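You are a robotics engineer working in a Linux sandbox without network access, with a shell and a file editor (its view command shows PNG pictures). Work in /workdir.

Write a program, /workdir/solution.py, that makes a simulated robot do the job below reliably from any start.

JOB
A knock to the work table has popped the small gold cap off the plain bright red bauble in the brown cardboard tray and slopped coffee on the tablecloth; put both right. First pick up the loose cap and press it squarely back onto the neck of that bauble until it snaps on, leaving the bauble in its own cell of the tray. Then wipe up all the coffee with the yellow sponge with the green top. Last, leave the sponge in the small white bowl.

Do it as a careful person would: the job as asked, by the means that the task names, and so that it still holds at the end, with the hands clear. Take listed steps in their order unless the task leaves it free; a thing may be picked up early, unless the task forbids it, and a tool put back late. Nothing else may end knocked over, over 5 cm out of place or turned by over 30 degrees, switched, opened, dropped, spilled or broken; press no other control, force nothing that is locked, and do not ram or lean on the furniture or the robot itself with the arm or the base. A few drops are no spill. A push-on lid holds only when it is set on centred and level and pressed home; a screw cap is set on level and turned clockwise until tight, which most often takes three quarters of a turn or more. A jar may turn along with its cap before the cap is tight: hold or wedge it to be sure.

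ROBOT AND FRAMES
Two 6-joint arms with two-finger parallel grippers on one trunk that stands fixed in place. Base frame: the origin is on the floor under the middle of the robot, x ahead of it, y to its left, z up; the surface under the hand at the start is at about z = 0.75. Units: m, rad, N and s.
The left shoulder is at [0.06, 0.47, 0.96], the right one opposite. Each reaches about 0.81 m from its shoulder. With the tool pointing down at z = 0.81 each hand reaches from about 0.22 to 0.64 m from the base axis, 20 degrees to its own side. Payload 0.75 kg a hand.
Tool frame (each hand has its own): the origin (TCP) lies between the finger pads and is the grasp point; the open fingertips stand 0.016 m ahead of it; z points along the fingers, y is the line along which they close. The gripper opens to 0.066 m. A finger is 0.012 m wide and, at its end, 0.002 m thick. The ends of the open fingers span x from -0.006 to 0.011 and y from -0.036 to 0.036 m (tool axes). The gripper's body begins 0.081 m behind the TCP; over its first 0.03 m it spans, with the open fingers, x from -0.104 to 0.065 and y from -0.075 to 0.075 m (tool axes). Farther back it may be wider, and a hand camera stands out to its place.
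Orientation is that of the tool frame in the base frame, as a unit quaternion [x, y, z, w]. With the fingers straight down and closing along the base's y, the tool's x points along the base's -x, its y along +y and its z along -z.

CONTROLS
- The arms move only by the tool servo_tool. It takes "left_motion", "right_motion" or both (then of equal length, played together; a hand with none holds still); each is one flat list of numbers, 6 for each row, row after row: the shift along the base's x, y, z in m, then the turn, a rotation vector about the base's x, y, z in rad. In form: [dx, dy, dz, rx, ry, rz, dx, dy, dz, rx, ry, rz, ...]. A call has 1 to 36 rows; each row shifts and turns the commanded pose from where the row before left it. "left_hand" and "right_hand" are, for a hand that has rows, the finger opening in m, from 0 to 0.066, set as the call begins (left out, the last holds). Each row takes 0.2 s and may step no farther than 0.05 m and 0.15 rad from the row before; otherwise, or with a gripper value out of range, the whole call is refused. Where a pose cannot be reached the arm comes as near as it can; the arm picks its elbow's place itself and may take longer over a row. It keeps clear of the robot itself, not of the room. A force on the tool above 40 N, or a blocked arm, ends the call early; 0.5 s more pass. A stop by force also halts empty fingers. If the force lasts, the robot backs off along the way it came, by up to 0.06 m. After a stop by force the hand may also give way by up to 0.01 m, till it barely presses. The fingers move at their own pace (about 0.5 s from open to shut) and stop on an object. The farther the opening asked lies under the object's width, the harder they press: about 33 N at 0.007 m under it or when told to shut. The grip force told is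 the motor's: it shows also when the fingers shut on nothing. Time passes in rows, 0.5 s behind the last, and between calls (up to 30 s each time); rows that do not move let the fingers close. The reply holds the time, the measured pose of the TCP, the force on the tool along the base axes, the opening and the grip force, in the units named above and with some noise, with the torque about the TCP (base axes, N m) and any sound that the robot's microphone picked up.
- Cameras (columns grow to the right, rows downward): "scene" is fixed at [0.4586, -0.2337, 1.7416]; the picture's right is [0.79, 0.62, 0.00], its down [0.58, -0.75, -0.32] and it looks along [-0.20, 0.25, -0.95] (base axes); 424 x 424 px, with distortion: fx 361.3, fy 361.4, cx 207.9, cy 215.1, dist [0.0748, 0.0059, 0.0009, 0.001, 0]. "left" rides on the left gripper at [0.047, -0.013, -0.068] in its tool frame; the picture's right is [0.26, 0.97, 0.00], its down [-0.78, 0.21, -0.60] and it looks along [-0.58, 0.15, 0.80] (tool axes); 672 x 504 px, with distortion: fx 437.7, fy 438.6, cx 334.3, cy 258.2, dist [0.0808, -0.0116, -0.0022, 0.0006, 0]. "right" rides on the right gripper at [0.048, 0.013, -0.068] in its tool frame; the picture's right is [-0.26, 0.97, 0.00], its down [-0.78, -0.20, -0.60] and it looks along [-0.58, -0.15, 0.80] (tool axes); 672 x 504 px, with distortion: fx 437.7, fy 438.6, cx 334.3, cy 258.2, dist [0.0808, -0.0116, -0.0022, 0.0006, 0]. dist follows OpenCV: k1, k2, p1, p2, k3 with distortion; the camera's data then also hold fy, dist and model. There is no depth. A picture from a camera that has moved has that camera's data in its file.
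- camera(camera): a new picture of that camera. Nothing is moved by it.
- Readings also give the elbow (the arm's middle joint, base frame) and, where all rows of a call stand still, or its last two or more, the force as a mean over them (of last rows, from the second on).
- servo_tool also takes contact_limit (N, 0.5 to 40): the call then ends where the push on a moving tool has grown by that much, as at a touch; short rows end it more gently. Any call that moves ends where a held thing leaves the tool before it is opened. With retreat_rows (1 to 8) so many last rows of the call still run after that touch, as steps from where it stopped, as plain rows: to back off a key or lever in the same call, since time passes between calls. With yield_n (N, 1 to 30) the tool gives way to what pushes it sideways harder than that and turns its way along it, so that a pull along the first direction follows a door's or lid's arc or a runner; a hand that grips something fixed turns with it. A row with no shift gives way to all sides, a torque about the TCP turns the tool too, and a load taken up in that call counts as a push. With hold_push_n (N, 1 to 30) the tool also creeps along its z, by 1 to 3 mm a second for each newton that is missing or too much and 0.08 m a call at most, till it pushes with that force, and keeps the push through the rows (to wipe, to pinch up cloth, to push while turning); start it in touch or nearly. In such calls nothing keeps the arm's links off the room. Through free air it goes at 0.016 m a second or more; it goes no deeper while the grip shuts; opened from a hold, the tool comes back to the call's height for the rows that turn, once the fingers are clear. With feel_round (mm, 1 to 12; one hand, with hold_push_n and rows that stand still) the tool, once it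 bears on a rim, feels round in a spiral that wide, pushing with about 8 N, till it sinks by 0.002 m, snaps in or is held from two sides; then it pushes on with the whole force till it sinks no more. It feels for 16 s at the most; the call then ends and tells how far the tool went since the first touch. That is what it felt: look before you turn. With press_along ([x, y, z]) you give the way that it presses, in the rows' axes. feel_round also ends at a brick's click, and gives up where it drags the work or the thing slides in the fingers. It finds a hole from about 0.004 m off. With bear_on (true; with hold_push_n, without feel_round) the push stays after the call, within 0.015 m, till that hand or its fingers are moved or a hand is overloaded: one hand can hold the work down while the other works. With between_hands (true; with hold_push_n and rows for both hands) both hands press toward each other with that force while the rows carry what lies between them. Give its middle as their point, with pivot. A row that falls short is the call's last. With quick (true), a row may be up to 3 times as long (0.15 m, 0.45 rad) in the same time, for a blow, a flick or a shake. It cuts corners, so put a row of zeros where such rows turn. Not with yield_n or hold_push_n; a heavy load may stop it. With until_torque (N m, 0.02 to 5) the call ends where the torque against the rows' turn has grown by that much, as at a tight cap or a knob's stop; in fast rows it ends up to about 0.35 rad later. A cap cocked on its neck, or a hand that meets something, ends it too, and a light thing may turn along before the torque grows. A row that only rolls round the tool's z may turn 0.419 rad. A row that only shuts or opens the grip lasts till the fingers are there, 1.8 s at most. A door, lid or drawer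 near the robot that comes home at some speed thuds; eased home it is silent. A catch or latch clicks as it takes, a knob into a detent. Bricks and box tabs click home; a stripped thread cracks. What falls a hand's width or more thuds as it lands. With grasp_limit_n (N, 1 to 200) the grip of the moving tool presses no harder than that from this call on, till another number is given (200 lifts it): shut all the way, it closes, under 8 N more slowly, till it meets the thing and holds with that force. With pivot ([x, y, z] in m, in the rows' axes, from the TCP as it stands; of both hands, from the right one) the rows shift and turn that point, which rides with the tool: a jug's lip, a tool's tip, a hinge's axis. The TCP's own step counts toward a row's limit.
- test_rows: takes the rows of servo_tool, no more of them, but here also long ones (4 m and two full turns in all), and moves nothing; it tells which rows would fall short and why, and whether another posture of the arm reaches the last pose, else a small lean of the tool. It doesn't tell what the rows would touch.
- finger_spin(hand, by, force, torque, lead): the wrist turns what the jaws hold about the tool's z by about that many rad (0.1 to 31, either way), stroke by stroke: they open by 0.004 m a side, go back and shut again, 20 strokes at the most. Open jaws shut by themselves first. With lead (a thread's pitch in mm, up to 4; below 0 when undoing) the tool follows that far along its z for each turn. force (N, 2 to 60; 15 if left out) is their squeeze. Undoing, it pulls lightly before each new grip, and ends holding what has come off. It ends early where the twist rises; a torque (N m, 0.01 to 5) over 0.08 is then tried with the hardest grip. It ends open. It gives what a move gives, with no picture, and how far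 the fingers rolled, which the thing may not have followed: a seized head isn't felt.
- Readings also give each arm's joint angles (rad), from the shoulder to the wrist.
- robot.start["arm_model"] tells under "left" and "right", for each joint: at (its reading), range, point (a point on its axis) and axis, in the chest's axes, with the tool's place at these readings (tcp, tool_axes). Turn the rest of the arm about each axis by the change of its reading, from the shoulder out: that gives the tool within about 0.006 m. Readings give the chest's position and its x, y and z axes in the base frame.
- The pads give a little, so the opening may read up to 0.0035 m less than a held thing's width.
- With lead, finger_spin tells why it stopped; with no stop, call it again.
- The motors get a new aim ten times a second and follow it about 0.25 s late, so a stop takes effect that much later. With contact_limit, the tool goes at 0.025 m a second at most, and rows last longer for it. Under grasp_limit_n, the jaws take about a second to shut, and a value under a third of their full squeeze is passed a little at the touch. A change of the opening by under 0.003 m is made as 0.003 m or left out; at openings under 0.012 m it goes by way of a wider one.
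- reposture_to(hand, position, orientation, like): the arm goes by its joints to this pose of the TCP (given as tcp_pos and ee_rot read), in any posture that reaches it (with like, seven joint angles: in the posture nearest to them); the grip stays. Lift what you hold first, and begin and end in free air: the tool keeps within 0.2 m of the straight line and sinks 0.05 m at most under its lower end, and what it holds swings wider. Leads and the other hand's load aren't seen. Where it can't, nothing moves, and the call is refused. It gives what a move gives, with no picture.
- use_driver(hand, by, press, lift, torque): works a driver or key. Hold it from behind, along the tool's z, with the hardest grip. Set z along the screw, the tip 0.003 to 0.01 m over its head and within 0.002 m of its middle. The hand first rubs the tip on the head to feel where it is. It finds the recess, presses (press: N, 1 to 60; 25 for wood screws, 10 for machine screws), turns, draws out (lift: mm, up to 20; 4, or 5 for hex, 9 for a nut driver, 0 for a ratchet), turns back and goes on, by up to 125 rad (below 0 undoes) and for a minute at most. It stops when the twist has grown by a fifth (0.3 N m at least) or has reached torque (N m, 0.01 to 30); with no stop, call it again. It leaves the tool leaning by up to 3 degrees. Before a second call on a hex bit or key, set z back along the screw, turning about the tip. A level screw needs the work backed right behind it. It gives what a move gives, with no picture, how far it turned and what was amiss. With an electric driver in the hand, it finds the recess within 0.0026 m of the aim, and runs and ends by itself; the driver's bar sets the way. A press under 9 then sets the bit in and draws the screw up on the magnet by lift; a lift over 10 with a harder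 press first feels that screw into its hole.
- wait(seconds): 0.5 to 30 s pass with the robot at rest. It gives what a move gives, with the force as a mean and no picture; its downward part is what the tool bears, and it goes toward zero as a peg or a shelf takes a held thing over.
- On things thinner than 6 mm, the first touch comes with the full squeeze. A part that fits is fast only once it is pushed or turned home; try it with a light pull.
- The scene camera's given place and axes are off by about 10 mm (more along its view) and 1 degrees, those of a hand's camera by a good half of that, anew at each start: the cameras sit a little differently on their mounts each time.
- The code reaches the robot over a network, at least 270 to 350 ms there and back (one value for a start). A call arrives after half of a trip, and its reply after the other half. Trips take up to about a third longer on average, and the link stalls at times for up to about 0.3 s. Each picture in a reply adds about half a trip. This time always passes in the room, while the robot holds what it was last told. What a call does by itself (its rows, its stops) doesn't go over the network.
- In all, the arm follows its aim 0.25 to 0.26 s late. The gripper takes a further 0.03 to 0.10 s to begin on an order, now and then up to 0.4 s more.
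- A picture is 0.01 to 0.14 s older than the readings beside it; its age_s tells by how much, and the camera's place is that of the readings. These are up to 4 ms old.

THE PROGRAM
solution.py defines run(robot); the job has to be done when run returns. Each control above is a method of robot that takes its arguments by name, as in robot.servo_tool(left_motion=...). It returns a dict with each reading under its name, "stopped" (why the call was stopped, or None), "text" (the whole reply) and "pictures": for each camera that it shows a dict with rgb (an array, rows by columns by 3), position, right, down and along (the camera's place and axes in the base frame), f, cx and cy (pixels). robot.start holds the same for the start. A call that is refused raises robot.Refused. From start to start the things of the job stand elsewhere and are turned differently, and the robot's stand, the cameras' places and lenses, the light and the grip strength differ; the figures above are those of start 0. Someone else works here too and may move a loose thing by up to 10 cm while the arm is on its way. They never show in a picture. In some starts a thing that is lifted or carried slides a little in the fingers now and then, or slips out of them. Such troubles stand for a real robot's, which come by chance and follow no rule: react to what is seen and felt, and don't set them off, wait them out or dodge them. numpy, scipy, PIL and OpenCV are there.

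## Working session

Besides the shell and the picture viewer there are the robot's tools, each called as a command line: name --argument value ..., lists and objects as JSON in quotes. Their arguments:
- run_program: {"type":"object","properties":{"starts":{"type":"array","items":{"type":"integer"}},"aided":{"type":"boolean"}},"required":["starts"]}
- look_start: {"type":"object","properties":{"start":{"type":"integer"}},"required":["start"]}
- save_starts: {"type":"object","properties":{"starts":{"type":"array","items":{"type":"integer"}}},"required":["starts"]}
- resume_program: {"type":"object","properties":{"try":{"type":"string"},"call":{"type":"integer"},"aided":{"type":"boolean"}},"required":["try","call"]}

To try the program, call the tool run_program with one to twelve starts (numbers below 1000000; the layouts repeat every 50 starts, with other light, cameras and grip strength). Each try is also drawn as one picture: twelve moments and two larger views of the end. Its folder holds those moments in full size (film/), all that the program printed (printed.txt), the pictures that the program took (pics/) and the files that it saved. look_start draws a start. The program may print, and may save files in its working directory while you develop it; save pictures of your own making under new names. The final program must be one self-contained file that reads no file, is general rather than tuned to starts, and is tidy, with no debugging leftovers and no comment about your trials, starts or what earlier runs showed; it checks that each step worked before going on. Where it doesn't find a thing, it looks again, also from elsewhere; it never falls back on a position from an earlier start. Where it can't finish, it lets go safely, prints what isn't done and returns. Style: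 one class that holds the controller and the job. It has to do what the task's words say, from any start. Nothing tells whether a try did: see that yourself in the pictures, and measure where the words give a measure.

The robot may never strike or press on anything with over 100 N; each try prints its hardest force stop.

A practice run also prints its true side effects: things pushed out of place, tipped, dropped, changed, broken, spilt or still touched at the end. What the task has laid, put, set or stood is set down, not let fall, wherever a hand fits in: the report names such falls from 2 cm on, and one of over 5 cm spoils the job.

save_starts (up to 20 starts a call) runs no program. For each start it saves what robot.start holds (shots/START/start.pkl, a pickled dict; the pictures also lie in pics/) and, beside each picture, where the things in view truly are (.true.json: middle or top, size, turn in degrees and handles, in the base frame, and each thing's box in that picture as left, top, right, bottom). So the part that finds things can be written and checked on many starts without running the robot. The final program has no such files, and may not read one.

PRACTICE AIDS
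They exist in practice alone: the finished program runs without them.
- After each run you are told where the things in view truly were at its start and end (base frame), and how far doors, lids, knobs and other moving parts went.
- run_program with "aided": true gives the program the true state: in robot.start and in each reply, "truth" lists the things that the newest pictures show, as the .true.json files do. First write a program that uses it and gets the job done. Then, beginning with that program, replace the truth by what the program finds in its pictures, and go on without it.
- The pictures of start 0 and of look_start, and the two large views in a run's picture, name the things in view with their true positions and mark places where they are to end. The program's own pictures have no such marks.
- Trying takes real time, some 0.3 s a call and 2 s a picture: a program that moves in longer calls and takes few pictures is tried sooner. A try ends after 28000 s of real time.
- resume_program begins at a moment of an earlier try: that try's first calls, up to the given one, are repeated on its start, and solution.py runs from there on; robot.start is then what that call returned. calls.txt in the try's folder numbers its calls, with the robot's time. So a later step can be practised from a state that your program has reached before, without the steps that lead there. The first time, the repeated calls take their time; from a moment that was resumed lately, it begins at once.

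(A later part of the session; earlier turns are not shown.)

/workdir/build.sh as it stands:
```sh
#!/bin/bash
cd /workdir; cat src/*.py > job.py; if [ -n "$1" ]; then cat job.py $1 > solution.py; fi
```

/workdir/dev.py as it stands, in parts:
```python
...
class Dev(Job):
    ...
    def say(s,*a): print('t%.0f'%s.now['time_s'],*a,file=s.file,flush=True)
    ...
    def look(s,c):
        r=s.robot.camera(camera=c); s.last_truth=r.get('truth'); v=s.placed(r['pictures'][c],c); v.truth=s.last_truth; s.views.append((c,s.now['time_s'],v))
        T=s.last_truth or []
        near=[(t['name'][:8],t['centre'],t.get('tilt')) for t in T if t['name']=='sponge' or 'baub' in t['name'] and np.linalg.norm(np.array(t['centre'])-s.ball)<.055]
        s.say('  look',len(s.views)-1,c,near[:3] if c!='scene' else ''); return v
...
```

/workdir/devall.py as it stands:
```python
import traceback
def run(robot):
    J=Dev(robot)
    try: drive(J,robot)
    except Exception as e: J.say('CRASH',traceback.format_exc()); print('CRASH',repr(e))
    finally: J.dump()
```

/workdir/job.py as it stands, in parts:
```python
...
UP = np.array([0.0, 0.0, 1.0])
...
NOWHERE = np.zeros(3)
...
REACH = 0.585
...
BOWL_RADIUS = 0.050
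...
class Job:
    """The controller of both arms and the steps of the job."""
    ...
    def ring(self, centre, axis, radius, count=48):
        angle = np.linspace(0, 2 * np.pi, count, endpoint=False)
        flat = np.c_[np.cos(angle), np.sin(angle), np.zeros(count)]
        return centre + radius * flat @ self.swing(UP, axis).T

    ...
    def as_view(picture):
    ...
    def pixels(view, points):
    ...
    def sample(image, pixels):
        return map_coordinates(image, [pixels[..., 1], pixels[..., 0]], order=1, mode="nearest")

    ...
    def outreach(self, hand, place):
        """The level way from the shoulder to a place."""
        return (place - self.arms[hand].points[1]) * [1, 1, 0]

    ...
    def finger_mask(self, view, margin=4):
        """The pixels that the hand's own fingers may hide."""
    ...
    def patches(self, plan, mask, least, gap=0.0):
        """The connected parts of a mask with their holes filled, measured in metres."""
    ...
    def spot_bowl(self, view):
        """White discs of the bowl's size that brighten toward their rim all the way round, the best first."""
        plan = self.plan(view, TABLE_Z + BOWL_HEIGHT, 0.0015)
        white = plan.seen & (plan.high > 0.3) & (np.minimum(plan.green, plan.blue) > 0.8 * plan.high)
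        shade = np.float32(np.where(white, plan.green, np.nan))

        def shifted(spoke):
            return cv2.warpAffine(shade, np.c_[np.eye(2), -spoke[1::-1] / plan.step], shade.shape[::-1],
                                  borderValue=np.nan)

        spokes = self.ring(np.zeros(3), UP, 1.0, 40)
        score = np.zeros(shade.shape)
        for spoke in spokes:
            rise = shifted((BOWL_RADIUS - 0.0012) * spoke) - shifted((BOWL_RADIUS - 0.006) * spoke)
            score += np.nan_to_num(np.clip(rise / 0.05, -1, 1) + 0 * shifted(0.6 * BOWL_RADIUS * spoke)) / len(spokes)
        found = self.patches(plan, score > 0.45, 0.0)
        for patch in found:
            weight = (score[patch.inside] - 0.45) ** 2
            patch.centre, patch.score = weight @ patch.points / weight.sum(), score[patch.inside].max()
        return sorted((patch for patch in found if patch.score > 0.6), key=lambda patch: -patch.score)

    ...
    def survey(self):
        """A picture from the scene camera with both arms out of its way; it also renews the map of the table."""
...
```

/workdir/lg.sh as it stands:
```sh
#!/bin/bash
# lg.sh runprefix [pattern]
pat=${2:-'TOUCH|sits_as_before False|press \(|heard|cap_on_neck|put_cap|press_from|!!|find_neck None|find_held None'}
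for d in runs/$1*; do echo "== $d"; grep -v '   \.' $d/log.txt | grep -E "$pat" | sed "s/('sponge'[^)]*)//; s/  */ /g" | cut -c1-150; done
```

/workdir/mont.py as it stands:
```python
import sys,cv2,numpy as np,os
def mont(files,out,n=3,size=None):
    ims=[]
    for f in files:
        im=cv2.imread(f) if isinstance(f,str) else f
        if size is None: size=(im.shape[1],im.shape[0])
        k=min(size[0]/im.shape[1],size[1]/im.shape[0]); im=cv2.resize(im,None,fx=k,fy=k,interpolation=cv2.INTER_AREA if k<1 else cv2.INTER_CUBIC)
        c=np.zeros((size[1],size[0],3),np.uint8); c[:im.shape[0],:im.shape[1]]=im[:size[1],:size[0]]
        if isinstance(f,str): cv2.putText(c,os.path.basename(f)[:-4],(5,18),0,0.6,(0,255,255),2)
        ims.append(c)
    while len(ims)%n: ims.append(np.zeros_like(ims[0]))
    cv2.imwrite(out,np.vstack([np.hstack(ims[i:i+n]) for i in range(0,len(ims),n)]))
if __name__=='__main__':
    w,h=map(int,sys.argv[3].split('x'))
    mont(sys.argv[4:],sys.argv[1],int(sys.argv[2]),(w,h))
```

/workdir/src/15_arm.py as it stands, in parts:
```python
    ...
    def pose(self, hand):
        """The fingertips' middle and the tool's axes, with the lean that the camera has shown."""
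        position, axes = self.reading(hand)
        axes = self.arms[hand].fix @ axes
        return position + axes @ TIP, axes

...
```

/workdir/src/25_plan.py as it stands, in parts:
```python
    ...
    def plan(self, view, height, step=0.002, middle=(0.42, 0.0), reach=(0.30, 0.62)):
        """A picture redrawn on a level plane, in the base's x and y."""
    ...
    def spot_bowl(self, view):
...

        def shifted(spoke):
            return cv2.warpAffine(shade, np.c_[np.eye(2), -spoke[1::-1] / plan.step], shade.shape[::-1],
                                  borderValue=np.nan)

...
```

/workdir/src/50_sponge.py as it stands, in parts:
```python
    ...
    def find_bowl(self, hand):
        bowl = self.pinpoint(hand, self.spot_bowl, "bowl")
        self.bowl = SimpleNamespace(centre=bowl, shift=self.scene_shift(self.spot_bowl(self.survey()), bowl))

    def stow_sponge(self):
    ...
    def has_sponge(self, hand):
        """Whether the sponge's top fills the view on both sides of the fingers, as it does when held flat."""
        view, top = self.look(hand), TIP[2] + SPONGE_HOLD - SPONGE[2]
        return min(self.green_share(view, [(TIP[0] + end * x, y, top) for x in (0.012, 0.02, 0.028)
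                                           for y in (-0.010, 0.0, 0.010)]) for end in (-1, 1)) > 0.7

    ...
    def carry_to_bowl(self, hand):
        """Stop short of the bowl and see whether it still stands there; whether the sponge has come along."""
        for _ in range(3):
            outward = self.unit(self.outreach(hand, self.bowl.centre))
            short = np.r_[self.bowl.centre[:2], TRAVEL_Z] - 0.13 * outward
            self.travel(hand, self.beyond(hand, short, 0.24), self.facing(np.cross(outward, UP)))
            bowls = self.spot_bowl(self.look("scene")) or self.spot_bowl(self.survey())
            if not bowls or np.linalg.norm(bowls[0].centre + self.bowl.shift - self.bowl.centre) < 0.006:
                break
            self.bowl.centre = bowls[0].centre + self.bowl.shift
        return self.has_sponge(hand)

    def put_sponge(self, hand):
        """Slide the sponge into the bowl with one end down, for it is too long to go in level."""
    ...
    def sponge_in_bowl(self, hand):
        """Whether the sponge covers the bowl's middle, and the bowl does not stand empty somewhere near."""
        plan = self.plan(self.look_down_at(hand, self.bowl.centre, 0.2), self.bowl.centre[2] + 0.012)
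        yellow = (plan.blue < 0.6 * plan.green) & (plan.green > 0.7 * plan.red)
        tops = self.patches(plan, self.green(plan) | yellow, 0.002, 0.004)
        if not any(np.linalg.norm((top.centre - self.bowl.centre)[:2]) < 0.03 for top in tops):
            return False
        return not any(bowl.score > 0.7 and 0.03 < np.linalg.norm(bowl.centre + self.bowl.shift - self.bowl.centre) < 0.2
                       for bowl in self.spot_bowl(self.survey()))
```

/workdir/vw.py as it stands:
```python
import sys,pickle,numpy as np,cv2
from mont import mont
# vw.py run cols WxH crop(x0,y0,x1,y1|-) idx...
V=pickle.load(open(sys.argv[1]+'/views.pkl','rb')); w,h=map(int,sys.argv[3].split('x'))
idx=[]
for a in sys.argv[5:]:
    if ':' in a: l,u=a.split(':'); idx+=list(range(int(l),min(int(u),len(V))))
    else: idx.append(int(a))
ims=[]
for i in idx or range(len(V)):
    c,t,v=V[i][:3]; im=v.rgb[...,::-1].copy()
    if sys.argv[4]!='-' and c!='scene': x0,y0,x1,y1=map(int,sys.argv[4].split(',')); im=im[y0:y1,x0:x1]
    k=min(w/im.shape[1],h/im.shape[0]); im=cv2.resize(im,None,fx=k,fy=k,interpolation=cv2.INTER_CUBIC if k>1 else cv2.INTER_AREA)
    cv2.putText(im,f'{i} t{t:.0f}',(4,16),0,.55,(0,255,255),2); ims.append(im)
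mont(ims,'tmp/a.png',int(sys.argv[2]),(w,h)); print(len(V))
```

View /workdir/tmp/a.png

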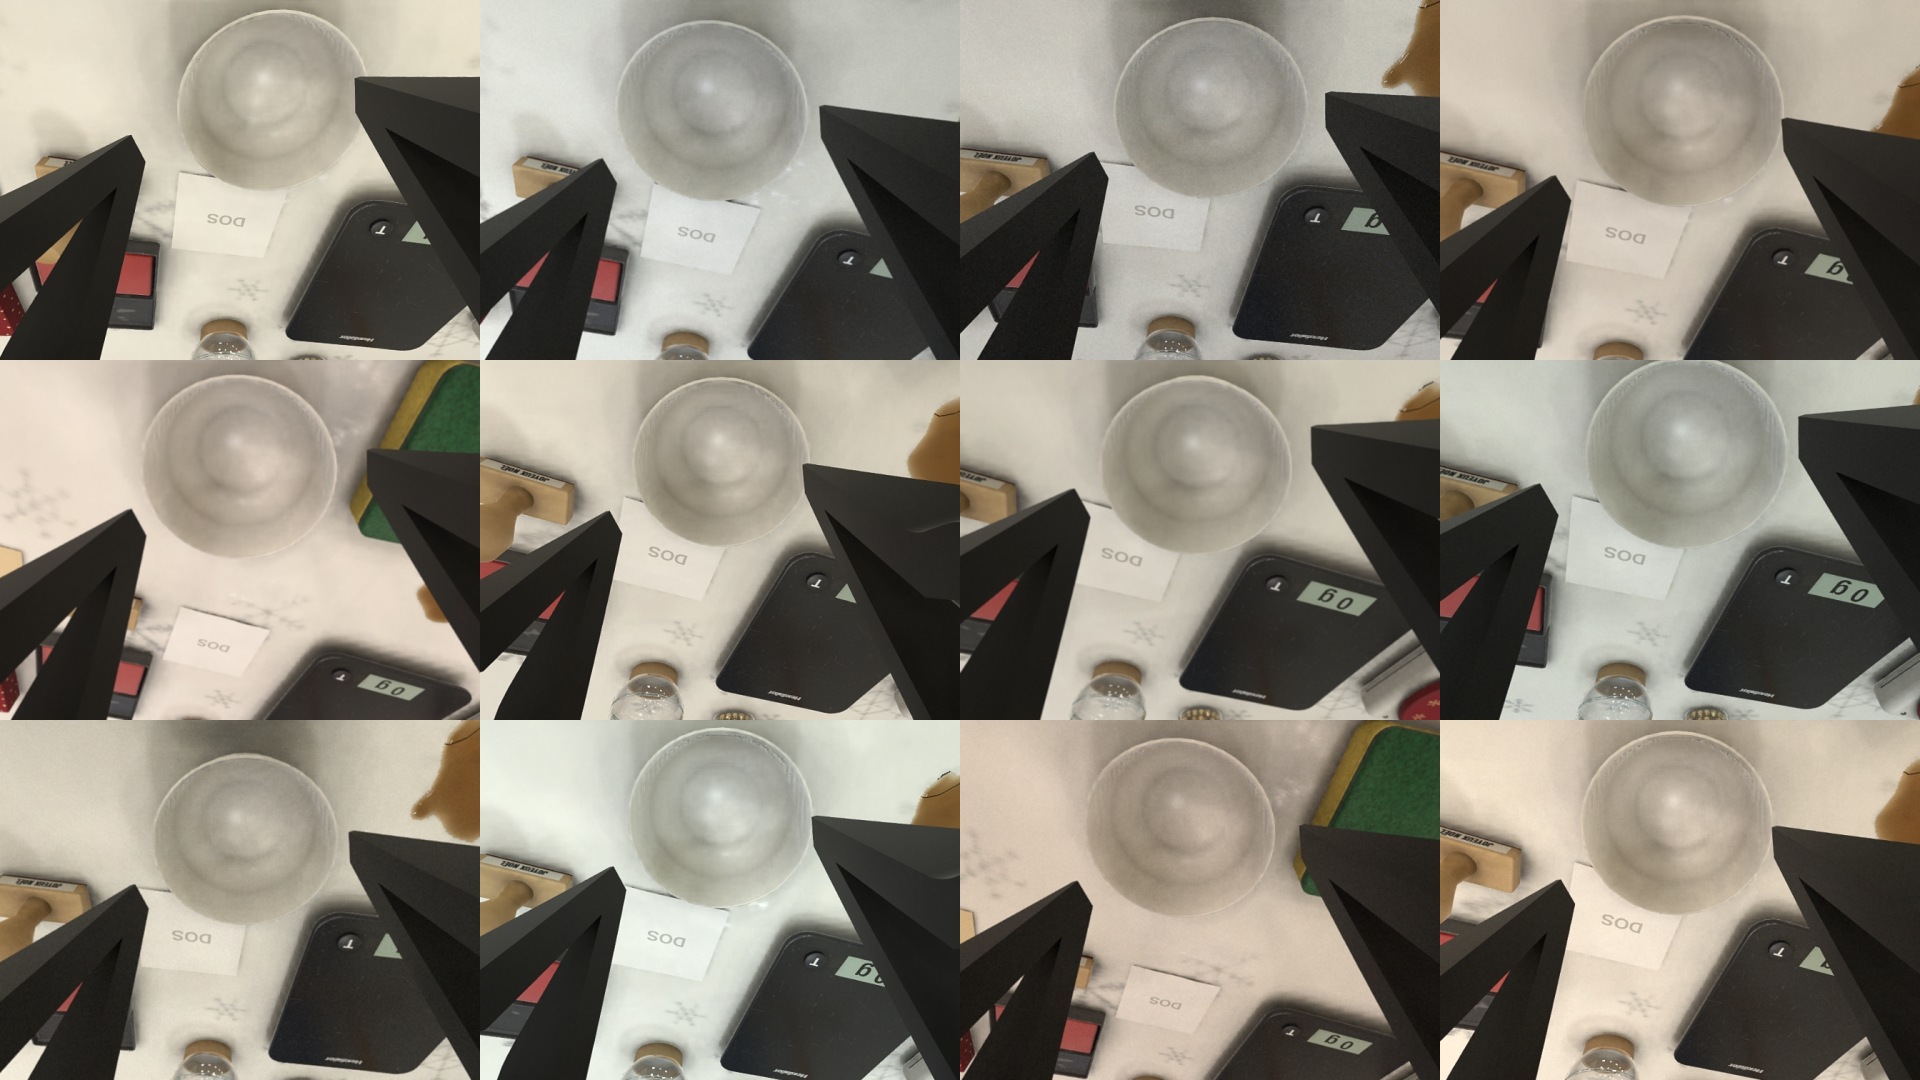

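```bash
cd /workdir && for s in 117 118 127 136 137 145; do grep -E "find_sponge" runs/036_start$s/log.txt | sed -n 2p | cut -c1-60; grep -o "('sponge', [^)]*)" runs/036_start$s/log.txt | head -1; done; cat > t24.py <<'EOF'
import pickle,numpy as np,job
from job import *
J=job.Job.__new__(job.Job)
np.set_printoptions(precision=1,suppress=True,linewidth=200)
def rim(self,view,centre):
    grey=gaussian_filter(view.rgb[...,1]*1.0,0.8)
    ridge=np.clip(grey-gaussian_filter(grey,3),-4,4)*~self.finger_mask(view)
    spokes=self.ring(np.zeros(3),UP,1.0,120)
    best=None
    for step in (0.001,0.0003):
        grid=np.stack(np.meshgrid(*[np.arange(-8,9)*step]*2,[0.]),-1).reshape(-1,3)
        res=[]
        for r in np.arange(0.047,0.0521,0.0005):
            sc=self.sample(ridge,self.pixels(view,centre+grid[:,None]+r*spokes)).mean(1)
            res.append((sc.max(),r,centre+grid[sc.argmax()]))
        s,r,centre=max(res,key=lambda x:x[0])
    return s,r,centre
for d,hi,lo,tr in pickle.load(open('tmp/bowls.pkl','rb')):
    o=[]
    for v in (hi,lo):
        p=J.spot_bowl(v)[0]; s,r,c=rim(J,v,p.centre)
        o.append('sc %.2f d %s s %.1f r %.1f'%(p.score,(c-p.centre)[:2]*1e3,s,r*1e3))
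    print(d[5:],*o,'err',(c-tr)[:2]*1e3,sep=' | ')
EOF
./build.sh; python t24.py
```

```text
t170 find_sponge {centre=[ 306.7 -244.2  782. ] way=[ 37.8 9
('sponge', [0.305, -0.235, 0.766], None)
t208 find_sponge {centre=[ 337.3 -301.3  782. ] way=[611.9 7
('sponge', [0.337, -0.294, 0.766], None)
t314 find_sponge {centre=[ 358.9 -323.7  782. ] way=[ 150.7 
('sponge', [0.357, -0.318, 0.766], None)
t164 find_sponge {centre=[ 251.6 -348.7  782. ] way=[ 652.2 
('sponge', [0.254, -0.352, 0.766], None)
t253 find_sponge {centre=[ 279.8 -215.1  782. ] way=[995.7  
('sponge', [0.28, -0.212, 0.766], None)
t127 find_sponge {centre=[ 370.4 -163.8  782. ] way=[499.1 8
('sponge', [0.373, -0.165, 0.766], None)
026_start0 | sc 0.63 d [0.6 0.3] s 1.9 r 48.5 | sc 0.83 d [-0.7 -1. ] s 2.6 r 50.0 | err | [0.7 1.2]
026_start7 | sc 0.89 d [-0.3  0. ] s 3.8 r 48.5 | sc 0.92 d [4.4 0.7] s 3.2 r 49.0 | err | [-2.9 -3.8]
030_start27 | sc 0.72 d [1.3 0.7] s 3.1 r 49.0 | sc 0.90 d [-0.3  0.7] s 2.7 r 49.5 | err | [ 1.5 -1.3]
030_start36 | sc 0.98 d [ 0.  -0.3] s 3.8 r 49.0 | sc 0.93 d [3.6 1.7] s 2.4 r 49.5 | err | [-1.4  0.9]
030_start37 | sc 0.78 d [-0.6  0.3] s 3.3 r 48.5 | sc 0.98 d [0.3 0.7] s 2.4 r 49.5 | err | [ 0.  -2.6]
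030_start45 | sc 0.96 d [-0.3  0.3] s 3.2 r 49.0 | sc 0.86 d [4. 3.] s 2.9 r 49.0 | err | [-3.5 -1.7]
036_start117 | sc 0.62 d [1.1 0.7] s 1.7 r 49.0 | sc 0.87 d [5.7 2. ] s 2.7 r 49.0 | err | [-0.9 -9.6]
036_start118 | sc 0.66 d [0.3 0. ] s 2.3 r 48.5 | sc 0.92 d [1.7 1.7] s 2.7 r 49.5 | err | [ 1.9 -8.3]
036_start127 | sc 0.76 d [0.7 0.3] s 3.1 r 48.5 | sc 0.89 d [-0.3  0.3] s 2.2 r 49.5 | err | [ 2.3 -2.7]
036_start136 | sc 0.99 d [0. 0.] s 3.6 r 49.0 | sc 0.85 d [2.3 2. ] s 2.5 r 48.5 | err | [-2.   1.3]
036_start137 | sc 0.97 d [-0.7  0.3] s 3.7 r 48.5 | sc 0.99 d [1.7 1. ] s 2.4 r 50.0 | err | [-0.  -4.3]
036_start145 | sc 0.84 d [-0.7  0. ] s 3.1 r 49.0 | sc 0.94 d [3.6 1.6] s 3.0 r 49.5 | err | [-1.8 -0.5]
```

```bash
cd /workdir && python - <<'EOF'
p='src/25_plan.py'; s=open(p).read()
a=s.index('        spokes = self.ring(np.zeros(3), UP, 1.0, 40)')
s=s[:a]+'''        rises = np.array([shifted((BOWL_RADIUS - 0.0012) * spoke) - shifted((BOWL_RADIUS - 0.006) * spoke)
                          + 0 * shifted(0.6 * BOWL_RADIUS * spoke) for spoke in self.ring(NOWHERE, UP, 1.0, 40)])
        score = np.nansum(np.clip(rises / 0.05, -1, 1), 0) / np.maximum(np.isfinite(rises).sum(0), 0.8 * len(rises))
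        found = []
        for patch in self.patches(plan, score > 0.45, 0.0):
            weight = (score[patch.inside] - 0.45) ** 2
            patch.centre, patch.score = weight @ patch.points / weight.sum(), score[patch.inside].max()
            if patch.score > 0.6 and np.linalg.norm(self.outreach("right", patch.centre)) < REACH + 0.1:
                patch.centre = self.find_rim(view, patch.centre) if hasattr(view, "tcp") else patch.centre
                found.append(patch)
        return sorted(found, key=lambda patch: -patch.score)

    def find_rim(self, view, centre):
        """The middle of the thin bright ring that the bowl's rim makes in a hand's picture."""
        grey = gaussian_filter(view.rgb[..., 1] * 1.0, 0.8)
        ridge = np.clip(grey - gaussian_filter(grey, 3), -4, 4) * ~self.finger_mask(view)
        rings = [self.ring(NOWHERE, UP, BOWL_RADIUS - inset, 120) for inset in np.linspace(0, 0.002, 5)]
        for step in (0.001, 0.0003):
            grid = centre + step * (np.indices((17, 17, 1)).reshape(3, -1).T - [8, 8, 0])
            scores = [self.sample(ridge, self.pixels(view, grid[:, None] + ring)).mean(1) for ring in rings]
            centre = grid[np.max(scores, 0).argmax()]
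        return centre

'''
open(p,'w').write(s)
EOF
./build.sh; cat > t25.py <<'EOF'
import pickle,numpy as np,job,glob,json
from job import *
np.set_printoptions(precision=1,suppress=True,linewidth=200)
J=job.Job.__new__(job.Job); J.arms={'right':SimpleNamespace(points=np.array([[0,0,0],[.06,-.47,.96]]))}
print([[round(float(p.score),2) for p in J.spot_bowl(v)] for d,hi,lo,tr in pickle.load(open('tmp/bowls.pkl','rb')) for v in (hi,lo)])
out=[]
for k in range(50):
    S=pickle.load(open(f'shots/{k}/start.pkl','rb'))
    v=J.as_view(S['pictures']['scene'])
    T=json.load(open(glob.glob(f'shots/{k}/pics/*scene.true.json')[0]))
    T=T if isinstance(T,list) else T.get('things',T)
    b=[t for t in T if 'bowl' in t['name']]
    c=np.array(b[0]['centre']) if b else np.zeros(3)
    out.append(' '.join('%.2f%s'%(p.score,'' if np.linalg.norm((p.centre-c)[:2])<.06 else 'FALSE') for p in J.spot_bowl(v)) or '-')
print(' | '.join(out))
for d in sorted(glob.glob('runs/036_*')):
    V=pickle.load(open(d+'/views.pkl','rb')); print([[(round(float(p.score),2),(p.centre[:2]*1e3).round().tolist()) for p in J.spot_bowl(V[i][2])] for i in (0,-1)])
EOF
python t25.py
```

```text
[[0.79], [0.92, 0.69], [0.97], [0.92], [0.91], [0.9, 0.73], [0.98, 0.69], [0.98], [0.94], [0.98], [1.0], [0.95], [0.78], [0.87], [0.82], [0.97], [0.95], [0.89, 0.76], [0.99, 0.63], [0.89], [0.97, 0.68], [0.99], [0.99], [0.99]]
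0.95 | 0.97 | 0.82 | 1.00 | 0.63 0.62FALSE | 0.84 | 0.85 | 0.91 | 0.64FALSE | 0.90 0.62FALSE | - | 0.68 | - | 0.82 | 0.69 | 0.94 | 0.67 | - | 0.84 0.62FALSE | 0.60 | 0.89 0.61FALSE | 0.65 0.63 0.62 | 0.60 | 0.98 | 0.89 0.61FALSE | 0.92 | 0.81 | 0.83 0.62FALSE | 0.65 0.64 0.63FALSE | 0.87 | 0.80 | 0.93 0.61FALSE | 0.64 | 0.80 0.62FALSE | 0.98 | 0.96 | 0.75 | 0.89 | 0.61FALSE | 0.91 | 0.84 0.69FALSE | 0.85 0.63FALSE | 0.66 | 0.83 | 0.69FALSE 0.64 | 0.86 | 0.78 | 0.79 | 0.85 0.69FALSE | 0.69 0.62FALSE
[[(0.94, [461.0, -244.0])], [(0.64, [436.0, -198.0])]]
[[(0.92, [466.0, -310.0]), (0.63, [542.0, -82.0])], [(0.61, [542.0, -82.0]), (0.61, [449.0, -253.0])]]
[[(0.8, [468.0, -299.0])], [(0.68, [438.0, -263.0])]]
[[(0.93, [378.0, -272.0]), (0.72, [457.0, -162.0]), (0.66, [649.0, -258.0]), (0.62, [676.0, -259.0])], [(0.71, [456.0, -162.0]), (0.7, [650.0, -259.0]), (0.67, [328.0, -265.0]), (0.65, [676.0, -259.0])]]
[[(0.77, [337.0, -322.0]), (0.61, [701.0, -233.0])], [(0.61, [305.0, -293.0]), (0.6, [701.0, -233.0])]]
[[(0.93, [522.0, -216.0])], []]
```

```bash
cd /workdir && python - <<'EOF'
p='src/25_plan.py'; s=open(p).read()
a=s.index('        def shifted(spoke):'); b=s.index('        found = []\n        for patch in self.patches(plan, score > 0.45')
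s=s[:a]+'''        def shifted(image, spoke):
            return cv2.warpAffine(image, np.c_[np.eye(2), -spoke[1::-1] / plan.step], image.shape[::-1],
                                  borderValue=np.nan)

        spokes = self.ring(NOWHERE, UP, BOWL_RADIUS, 40)
        score, shown = np.zeros((2, *shade.shape))
        for spoke in spokes:
            rim, wall, floor = (shifted(shade, share * spoke) for share in (0.976, 0.88, 0.6))
            score += np.where(np.isnan(rim + wall + floor), 0, np.clip((rim - wall) / 0.05, -1, 1))
            shown += shifted(np.float32(plan.seen), spoke) > 0.5
        score /= np.maximum(shown, 0.8 * len(spokes))
'''+s[b:]
open(p,'w').write(s)
EOF
./build.sh; python t25.py
```

```text
[[0.79], [0.92, 0.72], [0.99], [0.92], [0.91], [0.9, 0.75], [0.98, 0.69], [0.98], [0.94], [0.98], [1.04], [0.93], [0.78], [0.87], [0.82], [1.0], [0.95], [0.89, 0.77], [0.99, 0.63], [0.89], [0.99, 0.7], [0.99], [0.99], [0.97]]
0.95 | 0.97 | 0.82 | 1.00 | 0.62FALSE | 0.84 | 0.85 | 0.91 | - | 0.90 | - | 0.68 | - | 0.82 | - | 0.75 | - | - | 0.84 | - | 0.89 0.61FALSE | - | - | 0.98 | 0.89 0.61FALSE | 0.92 | 0.81 | 0.78 | - | 0.87 | 0.64 | 0.93 | - | 0.80 | 0.98 | 0.96 | 0.75 | 0.71 | - | 0.91 | 0.80 0.69FALSE | 0.85 | - | 0.83 | - | 0.86 | 0.78 | 0.79 | 0.85 | -
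[[(0.94, [461.0, -244.0])], []]
[[(0.92, [466.0, -310.0])], []]
[[(0.8, [468.0, -299.0])], []]
[[(0.93, [378.0, -272.0]), (0.6, [647.0, -259.0]), (0.6, [676.0, -259.0])], [(0.63, [677.0, -259.0]), (0.6, [648.0, -259.0])]]
[[(0.77, [337.0, -322.0]), (0.61, [701.0, -233.0])], [(0.6, [701.0, -233.0])]]
[[(0.93, [522.0, -216.0])], []]
```

```bash
cd /workdir && python - <<'EOF'
p='src/50_sponge.py'; s=open(p).read()
s=s.replace('''            bowls = self.spot_bowl(self.look("scene")) or self.spot_bowl(self.survey())
            if not bowls or np.linalg.norm(bowls[0].centre + self.bowl.shift - self.bowl.centre) < 0.006:
                break
            self.bowl.centre = bowls[0].centre + self.bowl.shift
        return self.has_sponge(hand)
''','''            places = self.empty_bowls(self.look("scene")) or self.empty_bowls(self.survey())
            if not places or np.linalg.norm(places[0] - self.bowl.centre) < 0.006:
                break
            self.bowl.centre = places[0]
        return self.has_sponge(hand)

    def empty_bowls(self, view):
        """Where the scene camera shows an empty bowl not far from the place last known."""
        places = [bowl.centre + self.bowl.shift for bowl in self.spot_bowl(view) if bowl.score > 0.7]
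        return [place for place in places if np.linalg.norm(place - self.bowl.centre) < 0.2]
''')
a=s.index("        if not any(np.linalg.norm((top.centre - self.bowl.centre)[:2]) < 0.03")
s=s[:a]+'''        covered = any(np.linalg.norm((top.centre - self.bowl.centre)[:2]) < 0.035 for top in tops)
        return covered and all(np.linalg.norm(place - self.bowl.centre) < 0.03
                               for place in self.empty_bowls(self.survey()))
'''
open(p,'w').write(s)
EOF
cat >> devbase.py <<'EOF'
def _put(s,hand):
    send=s.send
    def spy(h,aims,**k):
        r=send(h,aims,**k); T=[]
        for c in (h,'scene'):
            s.look(c); T+=s.last_truth or []
        D={t['name'][-6:]:(np.array(t['centre'])*1e3).round().astype(int).tolist() for t in T if 'bowl' in t['name'] or t['name']=='sponge'}
        s.say('PUT tip',s.pose(h)[0]*1e3,D); return r
    s.say('> put_sponge',s.bowl.centre*1e3)
    if 'truth' in s.robot.start: s.send=spy
    Job.put_sponge(s,hand); s.__dict__.pop('send',None)
Dev.put_sponge=_put
EOF
cat > devx.py <<'EOF'
def drive(J,robot):
    J.survey(); J.find_bowl('right'); J.stow_sponge()
EOF
cat devbase.py devall.py devx.py > dev.py; ./build.sh dev.py
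```

```text
(no output)
```

run_program --starts '[118,127,121,138]' --aided true

```text
start 118: the program ran to its end; ended at 112 s after 61 calls; force stops 0; side effects: sponge was laid on the spill, not wiped over it; picture: runs/038_start118/film.png
truly, at the start (base frame, m): plain bauble middle [0.374, 0.278, 0.786], turned -90.0 degrees; sponge middle [0.337, -0.294, 0.766]; weighing bowl middle [0.463, -0.26, 0.774], turned -4.0 degrees; bauble cap middle [0.374, 0.206, 0.823], turned -90.0 degrees; bauble cap middle [0.374, 0.134, 0.823], turned -90.0 degrees; bauble cap middle [0.446, 0.206, 0.823], turned -90.0 degrees; bauble cap middle [0.446, 0.134, 0.823], turned -90.0 degrees; bauble cap middle [0.374, 0.062, 0.823], turned -90.0 degrees; plain bauble middle [0.374, 0.206, 0.786], turned -90.0 degrees; plain bauble middle [0.374, 0.134, 0.786], turned -90.0 degrees; bauble cap middle [0.446, 0.278, 0.823], turned -90.0 degrees; plain bauble middle [0.446, 0.206, 0.786], turned -90.0 degrees; plain bauble middle [0.446, 0.134, 0.786], turned -90.0 degrees; bauble tray middle [0.41, 0.17, 0.764], turned -90.0 degrees; plain bauble middle [0.374, 0.062, 0.786], turned -90.0 degrees; plain bauble middle [0.446, 0.278, 0.786], turned -90.0 degrees
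truly, at the end (base frame, m): plain bauble middle [0.374, 0.278, 0.786], turned -90.0 degrees; sponge middle [0.459, -0.252, 0.811]; weighing bowl middle [0.451, -0.252, 0.774], turned -7.0 degrees; bauble cap middle [0.446, 0.278, 0.823], turned -90.0 degrees; bauble cap middle [0.374, 0.206, 0.823], turned -90.0 degrees; plain bauble middle [0.446, 0.278, 0.786], turned -90.0 degrees; heat press switch middle [0.534, 0.577, 0.771], slid to 0.0 (shut 0.0, open 0.014); rubber stamp middle [0.54, -0.39, 0.789], turned -90.0 degrees; plain bauble middle [0.374, 0.206, 0.786], turned -90.0 degrees; gift card middle [0.545, -0.51, 0.75], turned -90.0 degrees; white print blank middle [0.545, 0.46, 0.751], turned -90.0 degrees; bauble cap middle [0.446, 0.206, 0.823], turned -90.0 degrees; cash box key middle [0.52, -0.723, 0.79], turned to 0.0 degrees (shut 0.0, open 90.0); plain bauble middle [0.446, 0.206, 0.786], turned -90.0 degrees; bauble cap middle [0.374, 0.134, 0.823], turned -90.0 degrees
truly, parts that move: kitchen scale tare button slides from 0 (shut) to 2 (open) mm: -0 at the start, -0 to -0 on the way, -0 at the end; heat press switch slides from 0 (shut) to 14 (open) mm: 0 at the start, 0 to 0 on the way, 0 at the end; turntable switch slides from 0 (shut) to 14 (open) mm: 0 at the start, 0 to 0 on the way, 0 at the end; cash box key turns from 0 (shut) to 90 (open) degrees: 0 at the start, 0 to 0 on the way, 0 at the end

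start 127: the program ran to its end; ended at 116 s after 62 calls; force stops 0; side effects: sponge was laid on the spill, not wiped over it; picture: runs/038_start127/film.png
truly, at the start (base frame, m): plain bauble middle [0.374, 0.228, 0.786], turned -90.0 degrees; sponge middle [0.357, -0.318, 0.766]; weighing bowl middle [0.46, -0.3, 0.774], turned -90.0 degrees; bauble cap middle [0.374, 0.084, 0.823], turned -90.0 degrees; bauble cap middle [0.374, 0.156, 0.823], turned -90.0 degrees; bauble cap middle [0.374, 0.012, 0.823], turned -90.0 degrees; bauble cap middle [0.446, 0.084, 0.823], turned -90.0 degrees; bauble cap middle [0.446, 0.156, 0.823], turned -90.0 degrees; plain bauble middle [0.374, 0.084, 0.786], turned -90.0 degrees; plain bauble middle [0.374, 0.156, 0.786], turned -90.0 degrees; bauble cap middle [0.446, 0.228, 0.823], turned -90.0 degrees; plain bauble middle [0.374, 0.012, 0.786], turned -90.0 degrees; plain bauble middle [0.446, 0.084, 0.786], turned -90.0 degrees; plain bauble middle [0.446, 0.156, 0.786], turned -90.0 degrees; bauble tray middle [0.41, 0.12, 0.764], turned -90.0 degrees; plain bauble middle [0.446, 0.228, 0.786], turned -90.0 degrees
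truly, at the end (base frame, m): plain bauble middle [0.374, 0.228, 0.786], turned -90.0 degrees; sponge middle [0.466, -0.307, 0.801]; weighing bowl middle [0.462, -0.296, 0.774], turned -93.0 degrees; rubber stamp middle [0.54, -0.44, 0.789], turned -90.0 degrees; bauble cap middle [0.446, 0.228, 0.823], turned -90.0 degrees; gift card middle [0.545, -0.56, 0.75], turned -90.0 degrees; plain bauble middle [0.446, 0.228, 0.786], turned -90.0 degrees; white print blank middle [0.545, 0.41, 0.751], turned -90.0 degrees; bauble cap middle [0.374, 0.156, 0.823], turned -90.0 degrees
truly, parts that move: kitchen scale tare button slides from 0 (shut) to 2 (open) mm: -0 at the start, -0 to -0 on the way, -0 at the end; turntable switch slides from 0 (shut) to 14 (open) mm: 0 at the start, 0 to 0 on the way, 0 at the end

start 121: the program ran to its end; ended at 158 s after 85 calls; force stops 0; side effects: sponge was laid on the spill, not wiped over it; picture: runs/038_start121/film.png
truly, at the start (base frame, m): plain bauble middle [0.324, 0.278, 0.786], turned -90.0 degrees; sponge middle [0.253, -0.23, 0.766]; weighing bowl middle [0.395, -0.259, 0.774], turned -15.0 degrees; bauble cap middle [0.324, 0.134, 0.823], turned -90.0 degrees; bauble cap middle [0.324, 0.206, 0.823], turned -90.0 degrees; bauble cap middle [0.396, 0.134, 0.823], turned -90.0 degrees; bauble cap middle [0.396, 0.206, 0.823], turned -90.0 degrees; bauble cap middle [0.324, 0.062, 0.823], turned -90.0 degrees; bauble cap middle [0.396, 0.278, 0.823], turned -90.0 degrees; plain bauble middle [0.324, 0.134, 0.786], turned -90.0 degrees; plain bauble middle [0.324, 0.206, 0.786], turned -90.0 degrees; plain bauble middle [0.396, 0.134, 0.786], turned -90.0 degrees; plain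 bauble middle [0.396, 0.206, 0.786], turned -90.0 degrees; plain bauble middle [0.324, 0.062, 0.786], turned -90.0 degrees; bauble tray middle [0.36, 0.17, 0.764], turned -90.0 degrees; plain bauble middle [0.396, 0.278, 0.786], turned -90.0 degrees
truly, at the end (base frame, m): plain bauble middle [0.324, 0.278, 0.786], turned -90.0 degrees; sponge middle [0.401, -0.268, 0.8]; weighing bowl middle [0.394, -0.258, 0.774], turned -14.0 degrees; bauble cap middle [0.396, 0.278, 0.823], turned -90.0 degrees; heat press switch middle [0.484, 0.577, 0.771], slid to 0.0 (shut 0.0, open 0.014); plain bauble middle [0.396, 0.278, 0.786], turned -90.0 degrees; rubber stamp middle [0.49, -0.39, 0.789], turned -90.0 degrees; bauble cap middle [0.324, 0.206, 0.823], turned -90.0 degrees; white print blank middle [0.495, 0.46, 0.751], turned -90.0 degrees; gift card middle [0.495, -0.51, 0.75], turned -90.0 degrees; bauble cap middle [0.396, 0.206, 0.823], turned -90.0 degrees; plain bauble middle [0.324, 0.206, 0.786], turned -90.0 degrees; engraver switch middle [0.584, 0.287, 0.95], slid to 0.0 (shut 0.0, open 0.014); plain bauble middle [0.396, 0.206, 0.786], turned -90.0 degrees; heat press lid middle [0.666, 0.62, 0.985], turned to 65.0 degrees (shut 0.0, open 65.0); cash box lid middle [0.549, -0.725, 0.826], turned to -0.0 degrees (shut 0.0, open 105.0)
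truly, parts that move: kitchen scale tare button slides from 0 (shut) to 2 (open) mm: -0 at the start, -0 to -0 on the way, -0 at the end; heat press switch slides from 0 (shut) to 14 (open) mm: 0 at the start, 0 to 0 on the way, 0 at the end; engraver switch slides from 0 (shut) to 14 (open) mm: 0 at the start, 0 to 0 on the way, 0 at the end; heat press lid turns from 0 (shut) to 65 (open) degrees: 65 at the start, 65 to 65 on the way, 65 at the end; turntable switch slides from 0 (shut) to 14 (open) mm: 0 at the start, 0 to 0 on the way, 0 at the end; cash box lid turns from 0 (shut) to 105 (open) degrees: -0 at the start, -0 to -0 on the way, -0 at the end

start 138: the program ran to its end; ended at 156 s after 85 calls; force stops 0; side effects: sponge was laid on the spill, not wiped over it; picture: runs/038_start138/film.png
truly, at the start (base frame, m): plain bauble middle [0.374, 0.278, 0.786], turned -90.0 degrees; sponge middle [0.3, -0.349, 0.766]; weighing bowl middle [0.442, -0.301, 0.774], turned 99.0 degrees; bauble cap middle [0.374, 0.134, 0.823], turned -90.0 degrees; bauble cap middle [0.374, 0.206, 0.823], turned -90.0 degrees; bauble cap middle [0.374, 0.062, 0.823], turned -90.0 degrees; bauble cap middle [0.446, 0.134, 0.823], turned -90.0 degrees; plain bauble middle [0.374, 0.134, 0.786], turned -90.0 degrees; bauble cap middle [0.446, 0.206, 0.823], turned -90.0 degrees; plain bauble middle [0.374, 0.206, 0.786], turned -90.0 degrees; plain bauble middle [0.374, 0.062, 0.786], turned -90.0 degrees; plain bauble middle [0.446, 0.134, 0.786], turned -90.0 degrees; plain bauble middle [0.446, 0.206, 0.786], turned -90.0 degrees; bauble cap middle [0.446, 0.278, 0.823], turned -90.0 degrees; bauble tray middle [0.41, 0.17, 0.764],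 turned -90.0 degrees; bauble cap middle [0.29, 0.02, 0.759], turned -90.0 degrees
truly, at the end (base frame, m): plain bauble middle [0.374, 0.278, 0.786], turned -90.0 degrees; sponge middle [0.417, -0.316, 0.814]; weighing bowl middle [0.416, -0.296, 0.774], turned 99.0 degrees; bauble cap middle [0.446, 0.278, 0.823], turned -90.0 degrees; bauble cap middle [0.374, 0.206, 0.823], turned -90.0 degrees; plain bauble middle [0.446, 0.278, 0.786], turned -90.0 degrees; heat press switch middle [0.534, 0.577, 0.771], slid to 0.0 (shut 0.0, open 0.014); rubber stamp middle [0.54, -0.39, 0.789], turned -90.0 degrees; plain bauble middle [0.374, 0.206, 0.786], turned -90.0 degrees; gift card middle [0.545, -0.51, 0.75], turned -90.0 degrees; white print blank middle [0.545, 0.46, 0.751], turned -90.0 degrees; bauble cap middle [0.446, 0.206, 0.823], turned -90.0 degrees; plain bauble middle [0.446, 0.206, 0.786], turned -90.0 degrees; engraver switch middle [0.634, 0.287, 0.95], slid to 0.0 (shut 0.0, open 0.014)
truly, parts that move: kitchen scale tare button slides from 0 (shut) to 2 (open) mm: -0 at the start, -0 to -0 on the way, -0 at the end; heat press switch slides from 0 (shut) to 14 (open) mm: 0 at the start, 0 to 0 on the way, 0 at the end; engraver switch slides from 0 (shut) to 14 (open) mm: 0 at the start, 0 to 0 on the way, 0 at the end; cash box key turns from 0 (shut) to 90 (open) degrees: 0 at the start, 0 to 0 on the way, 0 at the end
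```

```bash
cd /workdir && ./lg.sh 038 'PUT|put_sponge|dents|!!|CRASH|Error|sponge_in_bowl [TF]'
```

```text
== runs/038_start118
t56 dents [-0. 0.1]
t59 dents [0.1 0.2]
t61 !! stopped in row 3 (right hand): the held thing left the tool; the commanded pose is now the measured one
t73 > put_sponge [ 464.5 -266.9 799. ]
t78 PUT tip [ 474. -291.5 856.6] {'sponge': [472, -283, 862], 'g bowl': [463, -260, 774]}
t81 PUT tip [ 475.6 -289.5 831.1] {'sponge': [473, -281, 836], 'g bowl': [463, -260, 774]}
t85 PUT tip [ 474.5 -286.6 804.4] {'sponge': [472, -278, 809], 'g bowl': [463, -260, 774]}
t88 PUT tip [ 470.7 -279.5 790.6] {'sponge': [468, -270, 798], 'g bowl': [463, -260, 774]}
t91 PUT tip [ 470.6 -278.8 790.7] {'sponge': [468, -271, 801], 'g bowl': [463, -260, 774]}
t96 PUT tip [ 450.4 -239.1 812.2] {'sponge': [457, -258, 806], 'g bowl': [451, -252, 774]}
t99 PUT tip [ 449.3 -238.7 848.3] {'sponge': [459, -252, 811], 'g bowl': [451, -252, 774]}
t111 sponge_in_bowl True
== runs/038_start121
t57 dents [3.1 0. ]
t71 dents [0.7 0. ]
t91 dents [-0. 0.1]
t94 dents [ 0.1 -0. ]
t112 > put_sponge [ 394.3 -257.5 799. ]
t117 PUT tip [ 413.5 -282.1 855.7] {'sponge': [417, -285, 862], 'g bowl': [395, -259, 774]}
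t120 PUT tip [ 407. -279.8 833.5] {'sponge': [411, -282, 840], 'g bowl': [395, -259, 774]}
t123 PUT tip [ 408.1 -277.2 830.1] {'sponge': [411, -280, 837], 'g bowl': [395, -259, 774]}
t126 PUT tip [ 408. -279.7 830.7] {'sponge': [411, -282, 837], 'g bowl': [395, -259, 774]}
t130 PUT tip [ 407.7 -277.5 803.9] {'sponge': [411, -280, 810], 'g bowl': [395, -259, 774]}
t134 PUT tip [ 401.1 -268.5 790.8] {'sponge': [405, -271, 799], 'g bowl': [396, -260, 776]}
t137 PUT tip [ 400.9 -268.4 790.9] {'sponge': [403, -269, 801], 'g bowl': [395, -259, 774]}
t142 PUT tip [ 375.4 -232.3 813.7] {'sponge': [401, -268, 800], 'g bowl': [394, -258, 774]}
t145 PUT tip [ 374.7 -231.9 850.4] {'sponge': [401, -268, 800], 'g bowl': [394, -258, 774]}
t158 sponge_in_bowl True
== runs/038_start127
t48 dents [ 0.1 -0. ]
t52 dents [ 0.1 -0. ]
t70 > put_sponge [ 461.6 -302.2 799. ]
t75 PUT tip [ 468.7 -324.1 854.9] {'sponge': [470, -322, 863], 'g bowl': [460, -300, 774]}
t78 PUT tip [ 470.2 -327. 831.1] {'sponge': [471, -324, 838], 'g bowl': [460, -300, 774]}
t81 PUT tip [ 468.8 -325.9 831. ] {'sponge': [470, -323, 839], 'g bowl': [460, -300, 774]}
t84 PUT tip [ 472.1 -324.4 832.4] {'sponge': [473, -322, 840], 'g bowl': [460, -300, 774]}
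t88 PUT tip [ 469.8 -322.9 805.1] {'sponge': [470, -320, 813], 'g bowl': [460, -300, 774]}
t91 PUT tip [ 467.7 -315.1 791.2] {'sponge': [469, -312, 800], 'g bowl': [461, -301, 776]}
t94 PUT tip [ 468.2 -314.9 791.5] {'sponge': [467, -310, 801], 'g bowl': [462, -299, 774]}
t100 PUT tip [ 450.7 -273.9 813.8] {'sponge': [466, -307, 801], 'g bowl': [462, -296, 774]}
t103 PUT tip [ 451.6 -272.7 849.8] {'sponge': [466, -307, 801], 'g bowl': [462, -296, 774]}
t115 sponge_in_bowl True
== runs/038_start138
t74 dents [-0. 0.9]
t91 dents [-0. 0.5]
t102 dents [-0. 0.2]
t105 dents [-0.1 0.1]
t117 > put_sponge [ 438. -311.7 799. ]
t122 PUT tip [ 446. -335.2 857.3] {'sponge': [434, -333, 853], 'g bowl': [442, -301, 774]}
t126 PUT tip [ 447.4 -334.8 831.7] {'sponge': [436, -334, 828], 'g bowl': [442, -301, 774]}
t129 PUT tip [ 447.1 -333.4 803.1] {'sponge': [435, -333, 801], 'g bowl': [437, -307, 781]}
t133 PUT tip [ 444.6 -326.1 792.9] {'sponge': [432, -326, 796], 'g bowl': [436, -305, 780]}
t135 PUT tip [ 444.2 -324.7 792.8] {'sponge': [431, -324, 804], 'g bowl': [432, -306, 779]}
t140 PUT tip [ 424.7 -284.7 813. ] {'sponge': [418, -308, 803], 'g bowl': [416, -296, 774]}
t144 PUT tip [ 424. -284.3 847.4] {'sponge': [414, -308, 822], 'g bowl': [416, -296, 774]}
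t156 sponge_in_bowl True
```

```bash
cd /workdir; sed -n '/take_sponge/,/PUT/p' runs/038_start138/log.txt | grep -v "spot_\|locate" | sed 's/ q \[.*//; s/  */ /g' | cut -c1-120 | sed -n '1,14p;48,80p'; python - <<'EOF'
import pickle
V=pickle.load(open('/workdir/runs/038_start138/views.pkl','rb')); print([(i,c[0],round(t)) for i,(c,t,v) in enumerate(V)])
EOF
```

```text
t44 > take_sponge (right)
t47 . r [ 251.8 -503.4 1037.5] F [-1.6 -1.2 -1.9] w 66.0 g 0
t47 look 9 scene 
t51 . r [ 266.8 -371.2 899.4] F [-3. 0.7 -4.3] w 66.0 g 0
t51 look 10 right [('sponge', [0.3, -0.349, 0.766], None)]
t56 . r [ 300.6 -367.1 820.6] F [-4.3 -1.7 -3.7] w 66.0 g 0
t58 . r [ 301.6 -367.7 820.4] F [-0.2 -1.7 -3.2] w 66.0 g 0
t58 look 11 right [('sponge', [0.3, -0.349, 0.766], None)]
t58 find_sponge {centre=[ 299.1 -356.8 782. ] way=[ 914.1 -405.6 0. ] score=0.9826}
t60 . r [ 300.4 -355.3 795.5] F [ 2.8 2.6 -2.7] w 66.0 g 0
t62 . r [ 299.9 -357.3 794.7] F [-1.6 1.1 -1.2] w 66.0 g 0
t62 look 12 right [('sponge', [0.3, -0.349, 0.766], None)]
t62 find_sponge {centre=[ 299.4 -352.2 782. ] way=[ 916.1 -400.9 0. ] score=0.9833}
t65 . r [ 299.5 -352.9 783.9] F [-1.7 -2.2 -4.5] w 66.0 g 0
t108 . r [ 301.2 -349. 757.8] F [-4.3 -0.2 0.3] w 32.5 g 10
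t109 . r [ 301.3 -349. 757.9] F [-3.1 -1.2 0.9] w 32.5 g 9
t112 . r [ 300.2 -349.7 797.9] F [-2.7 -0.3 -3.6] w 33.2 g 9
t112 look 21 right [('sponge', [0.298, -0.347, 0.804], None)]
t112 has_sponge True
t112 > carry_to_bowl (right)
t117 . r [ 319.2 -361. 879.8] F [-4.2 -0.6 -1.6] w 33.2 g 9
t117 look 22 scene 
t117 look 23 right [('sponge', [0.317, -0.354, 0.887], None)]
t117 has_sponge True
t117 carry_to_bowl True
t117 > put_sponge [ 438. -311.7 799. ]
t122 . r [ 446. -335.2 857.3] F [-1.9 -1. -0.6] w 33.2 g 9
t122 look 24 right [('sponge', [0.434, -0.333, 0.853], None)]
t122 look 25 scene 
t122 PUT tip [ 446. -335.2 857.3] {'sponge': [434, -333, 853], 'g bowl': [442, -301, 774]}
[(0, 's', 9), (1, 's', 9), (2, 'r', 16), (3, 'r', 20), (4, 'r', 25), (5, 'r', 30), (6, 'r', 34), (7, 'r', 39), (8, 's', 44), (9, 's', 47), (10, 'r', 51), (11, 'r', 58), (12, 'r', 62), (13, 'r', 74), (14, 'r', 77), (15, 'r', 80), (16, 'r', 91), (17, 'r', 94), (18, 'r', 97), (19, 'r', 102), (20, 'r', 105), (21, 'r', 112), (22, 's', 117), (23, 'r', 117), (24, 'r', 122), (25, 's', 122), (26, 'r', 126), (27, 's', 126), (28, 'r', 129), (29, 's', 129), (30, 'r', 133), (31, 's', 133), (32, 'r', 135), (33, 's', 135), (34, 'r', 140), (35, 's', 140), (36, 'r', 144), (37, 's', 144), (38, 'r', 151), (39, 's', 156)]
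```

```bash
cd /workdir && python vw.py runs/038_start138 4 480x360 - 21 23 24 30 32 34 36 38
```

```text
40
```

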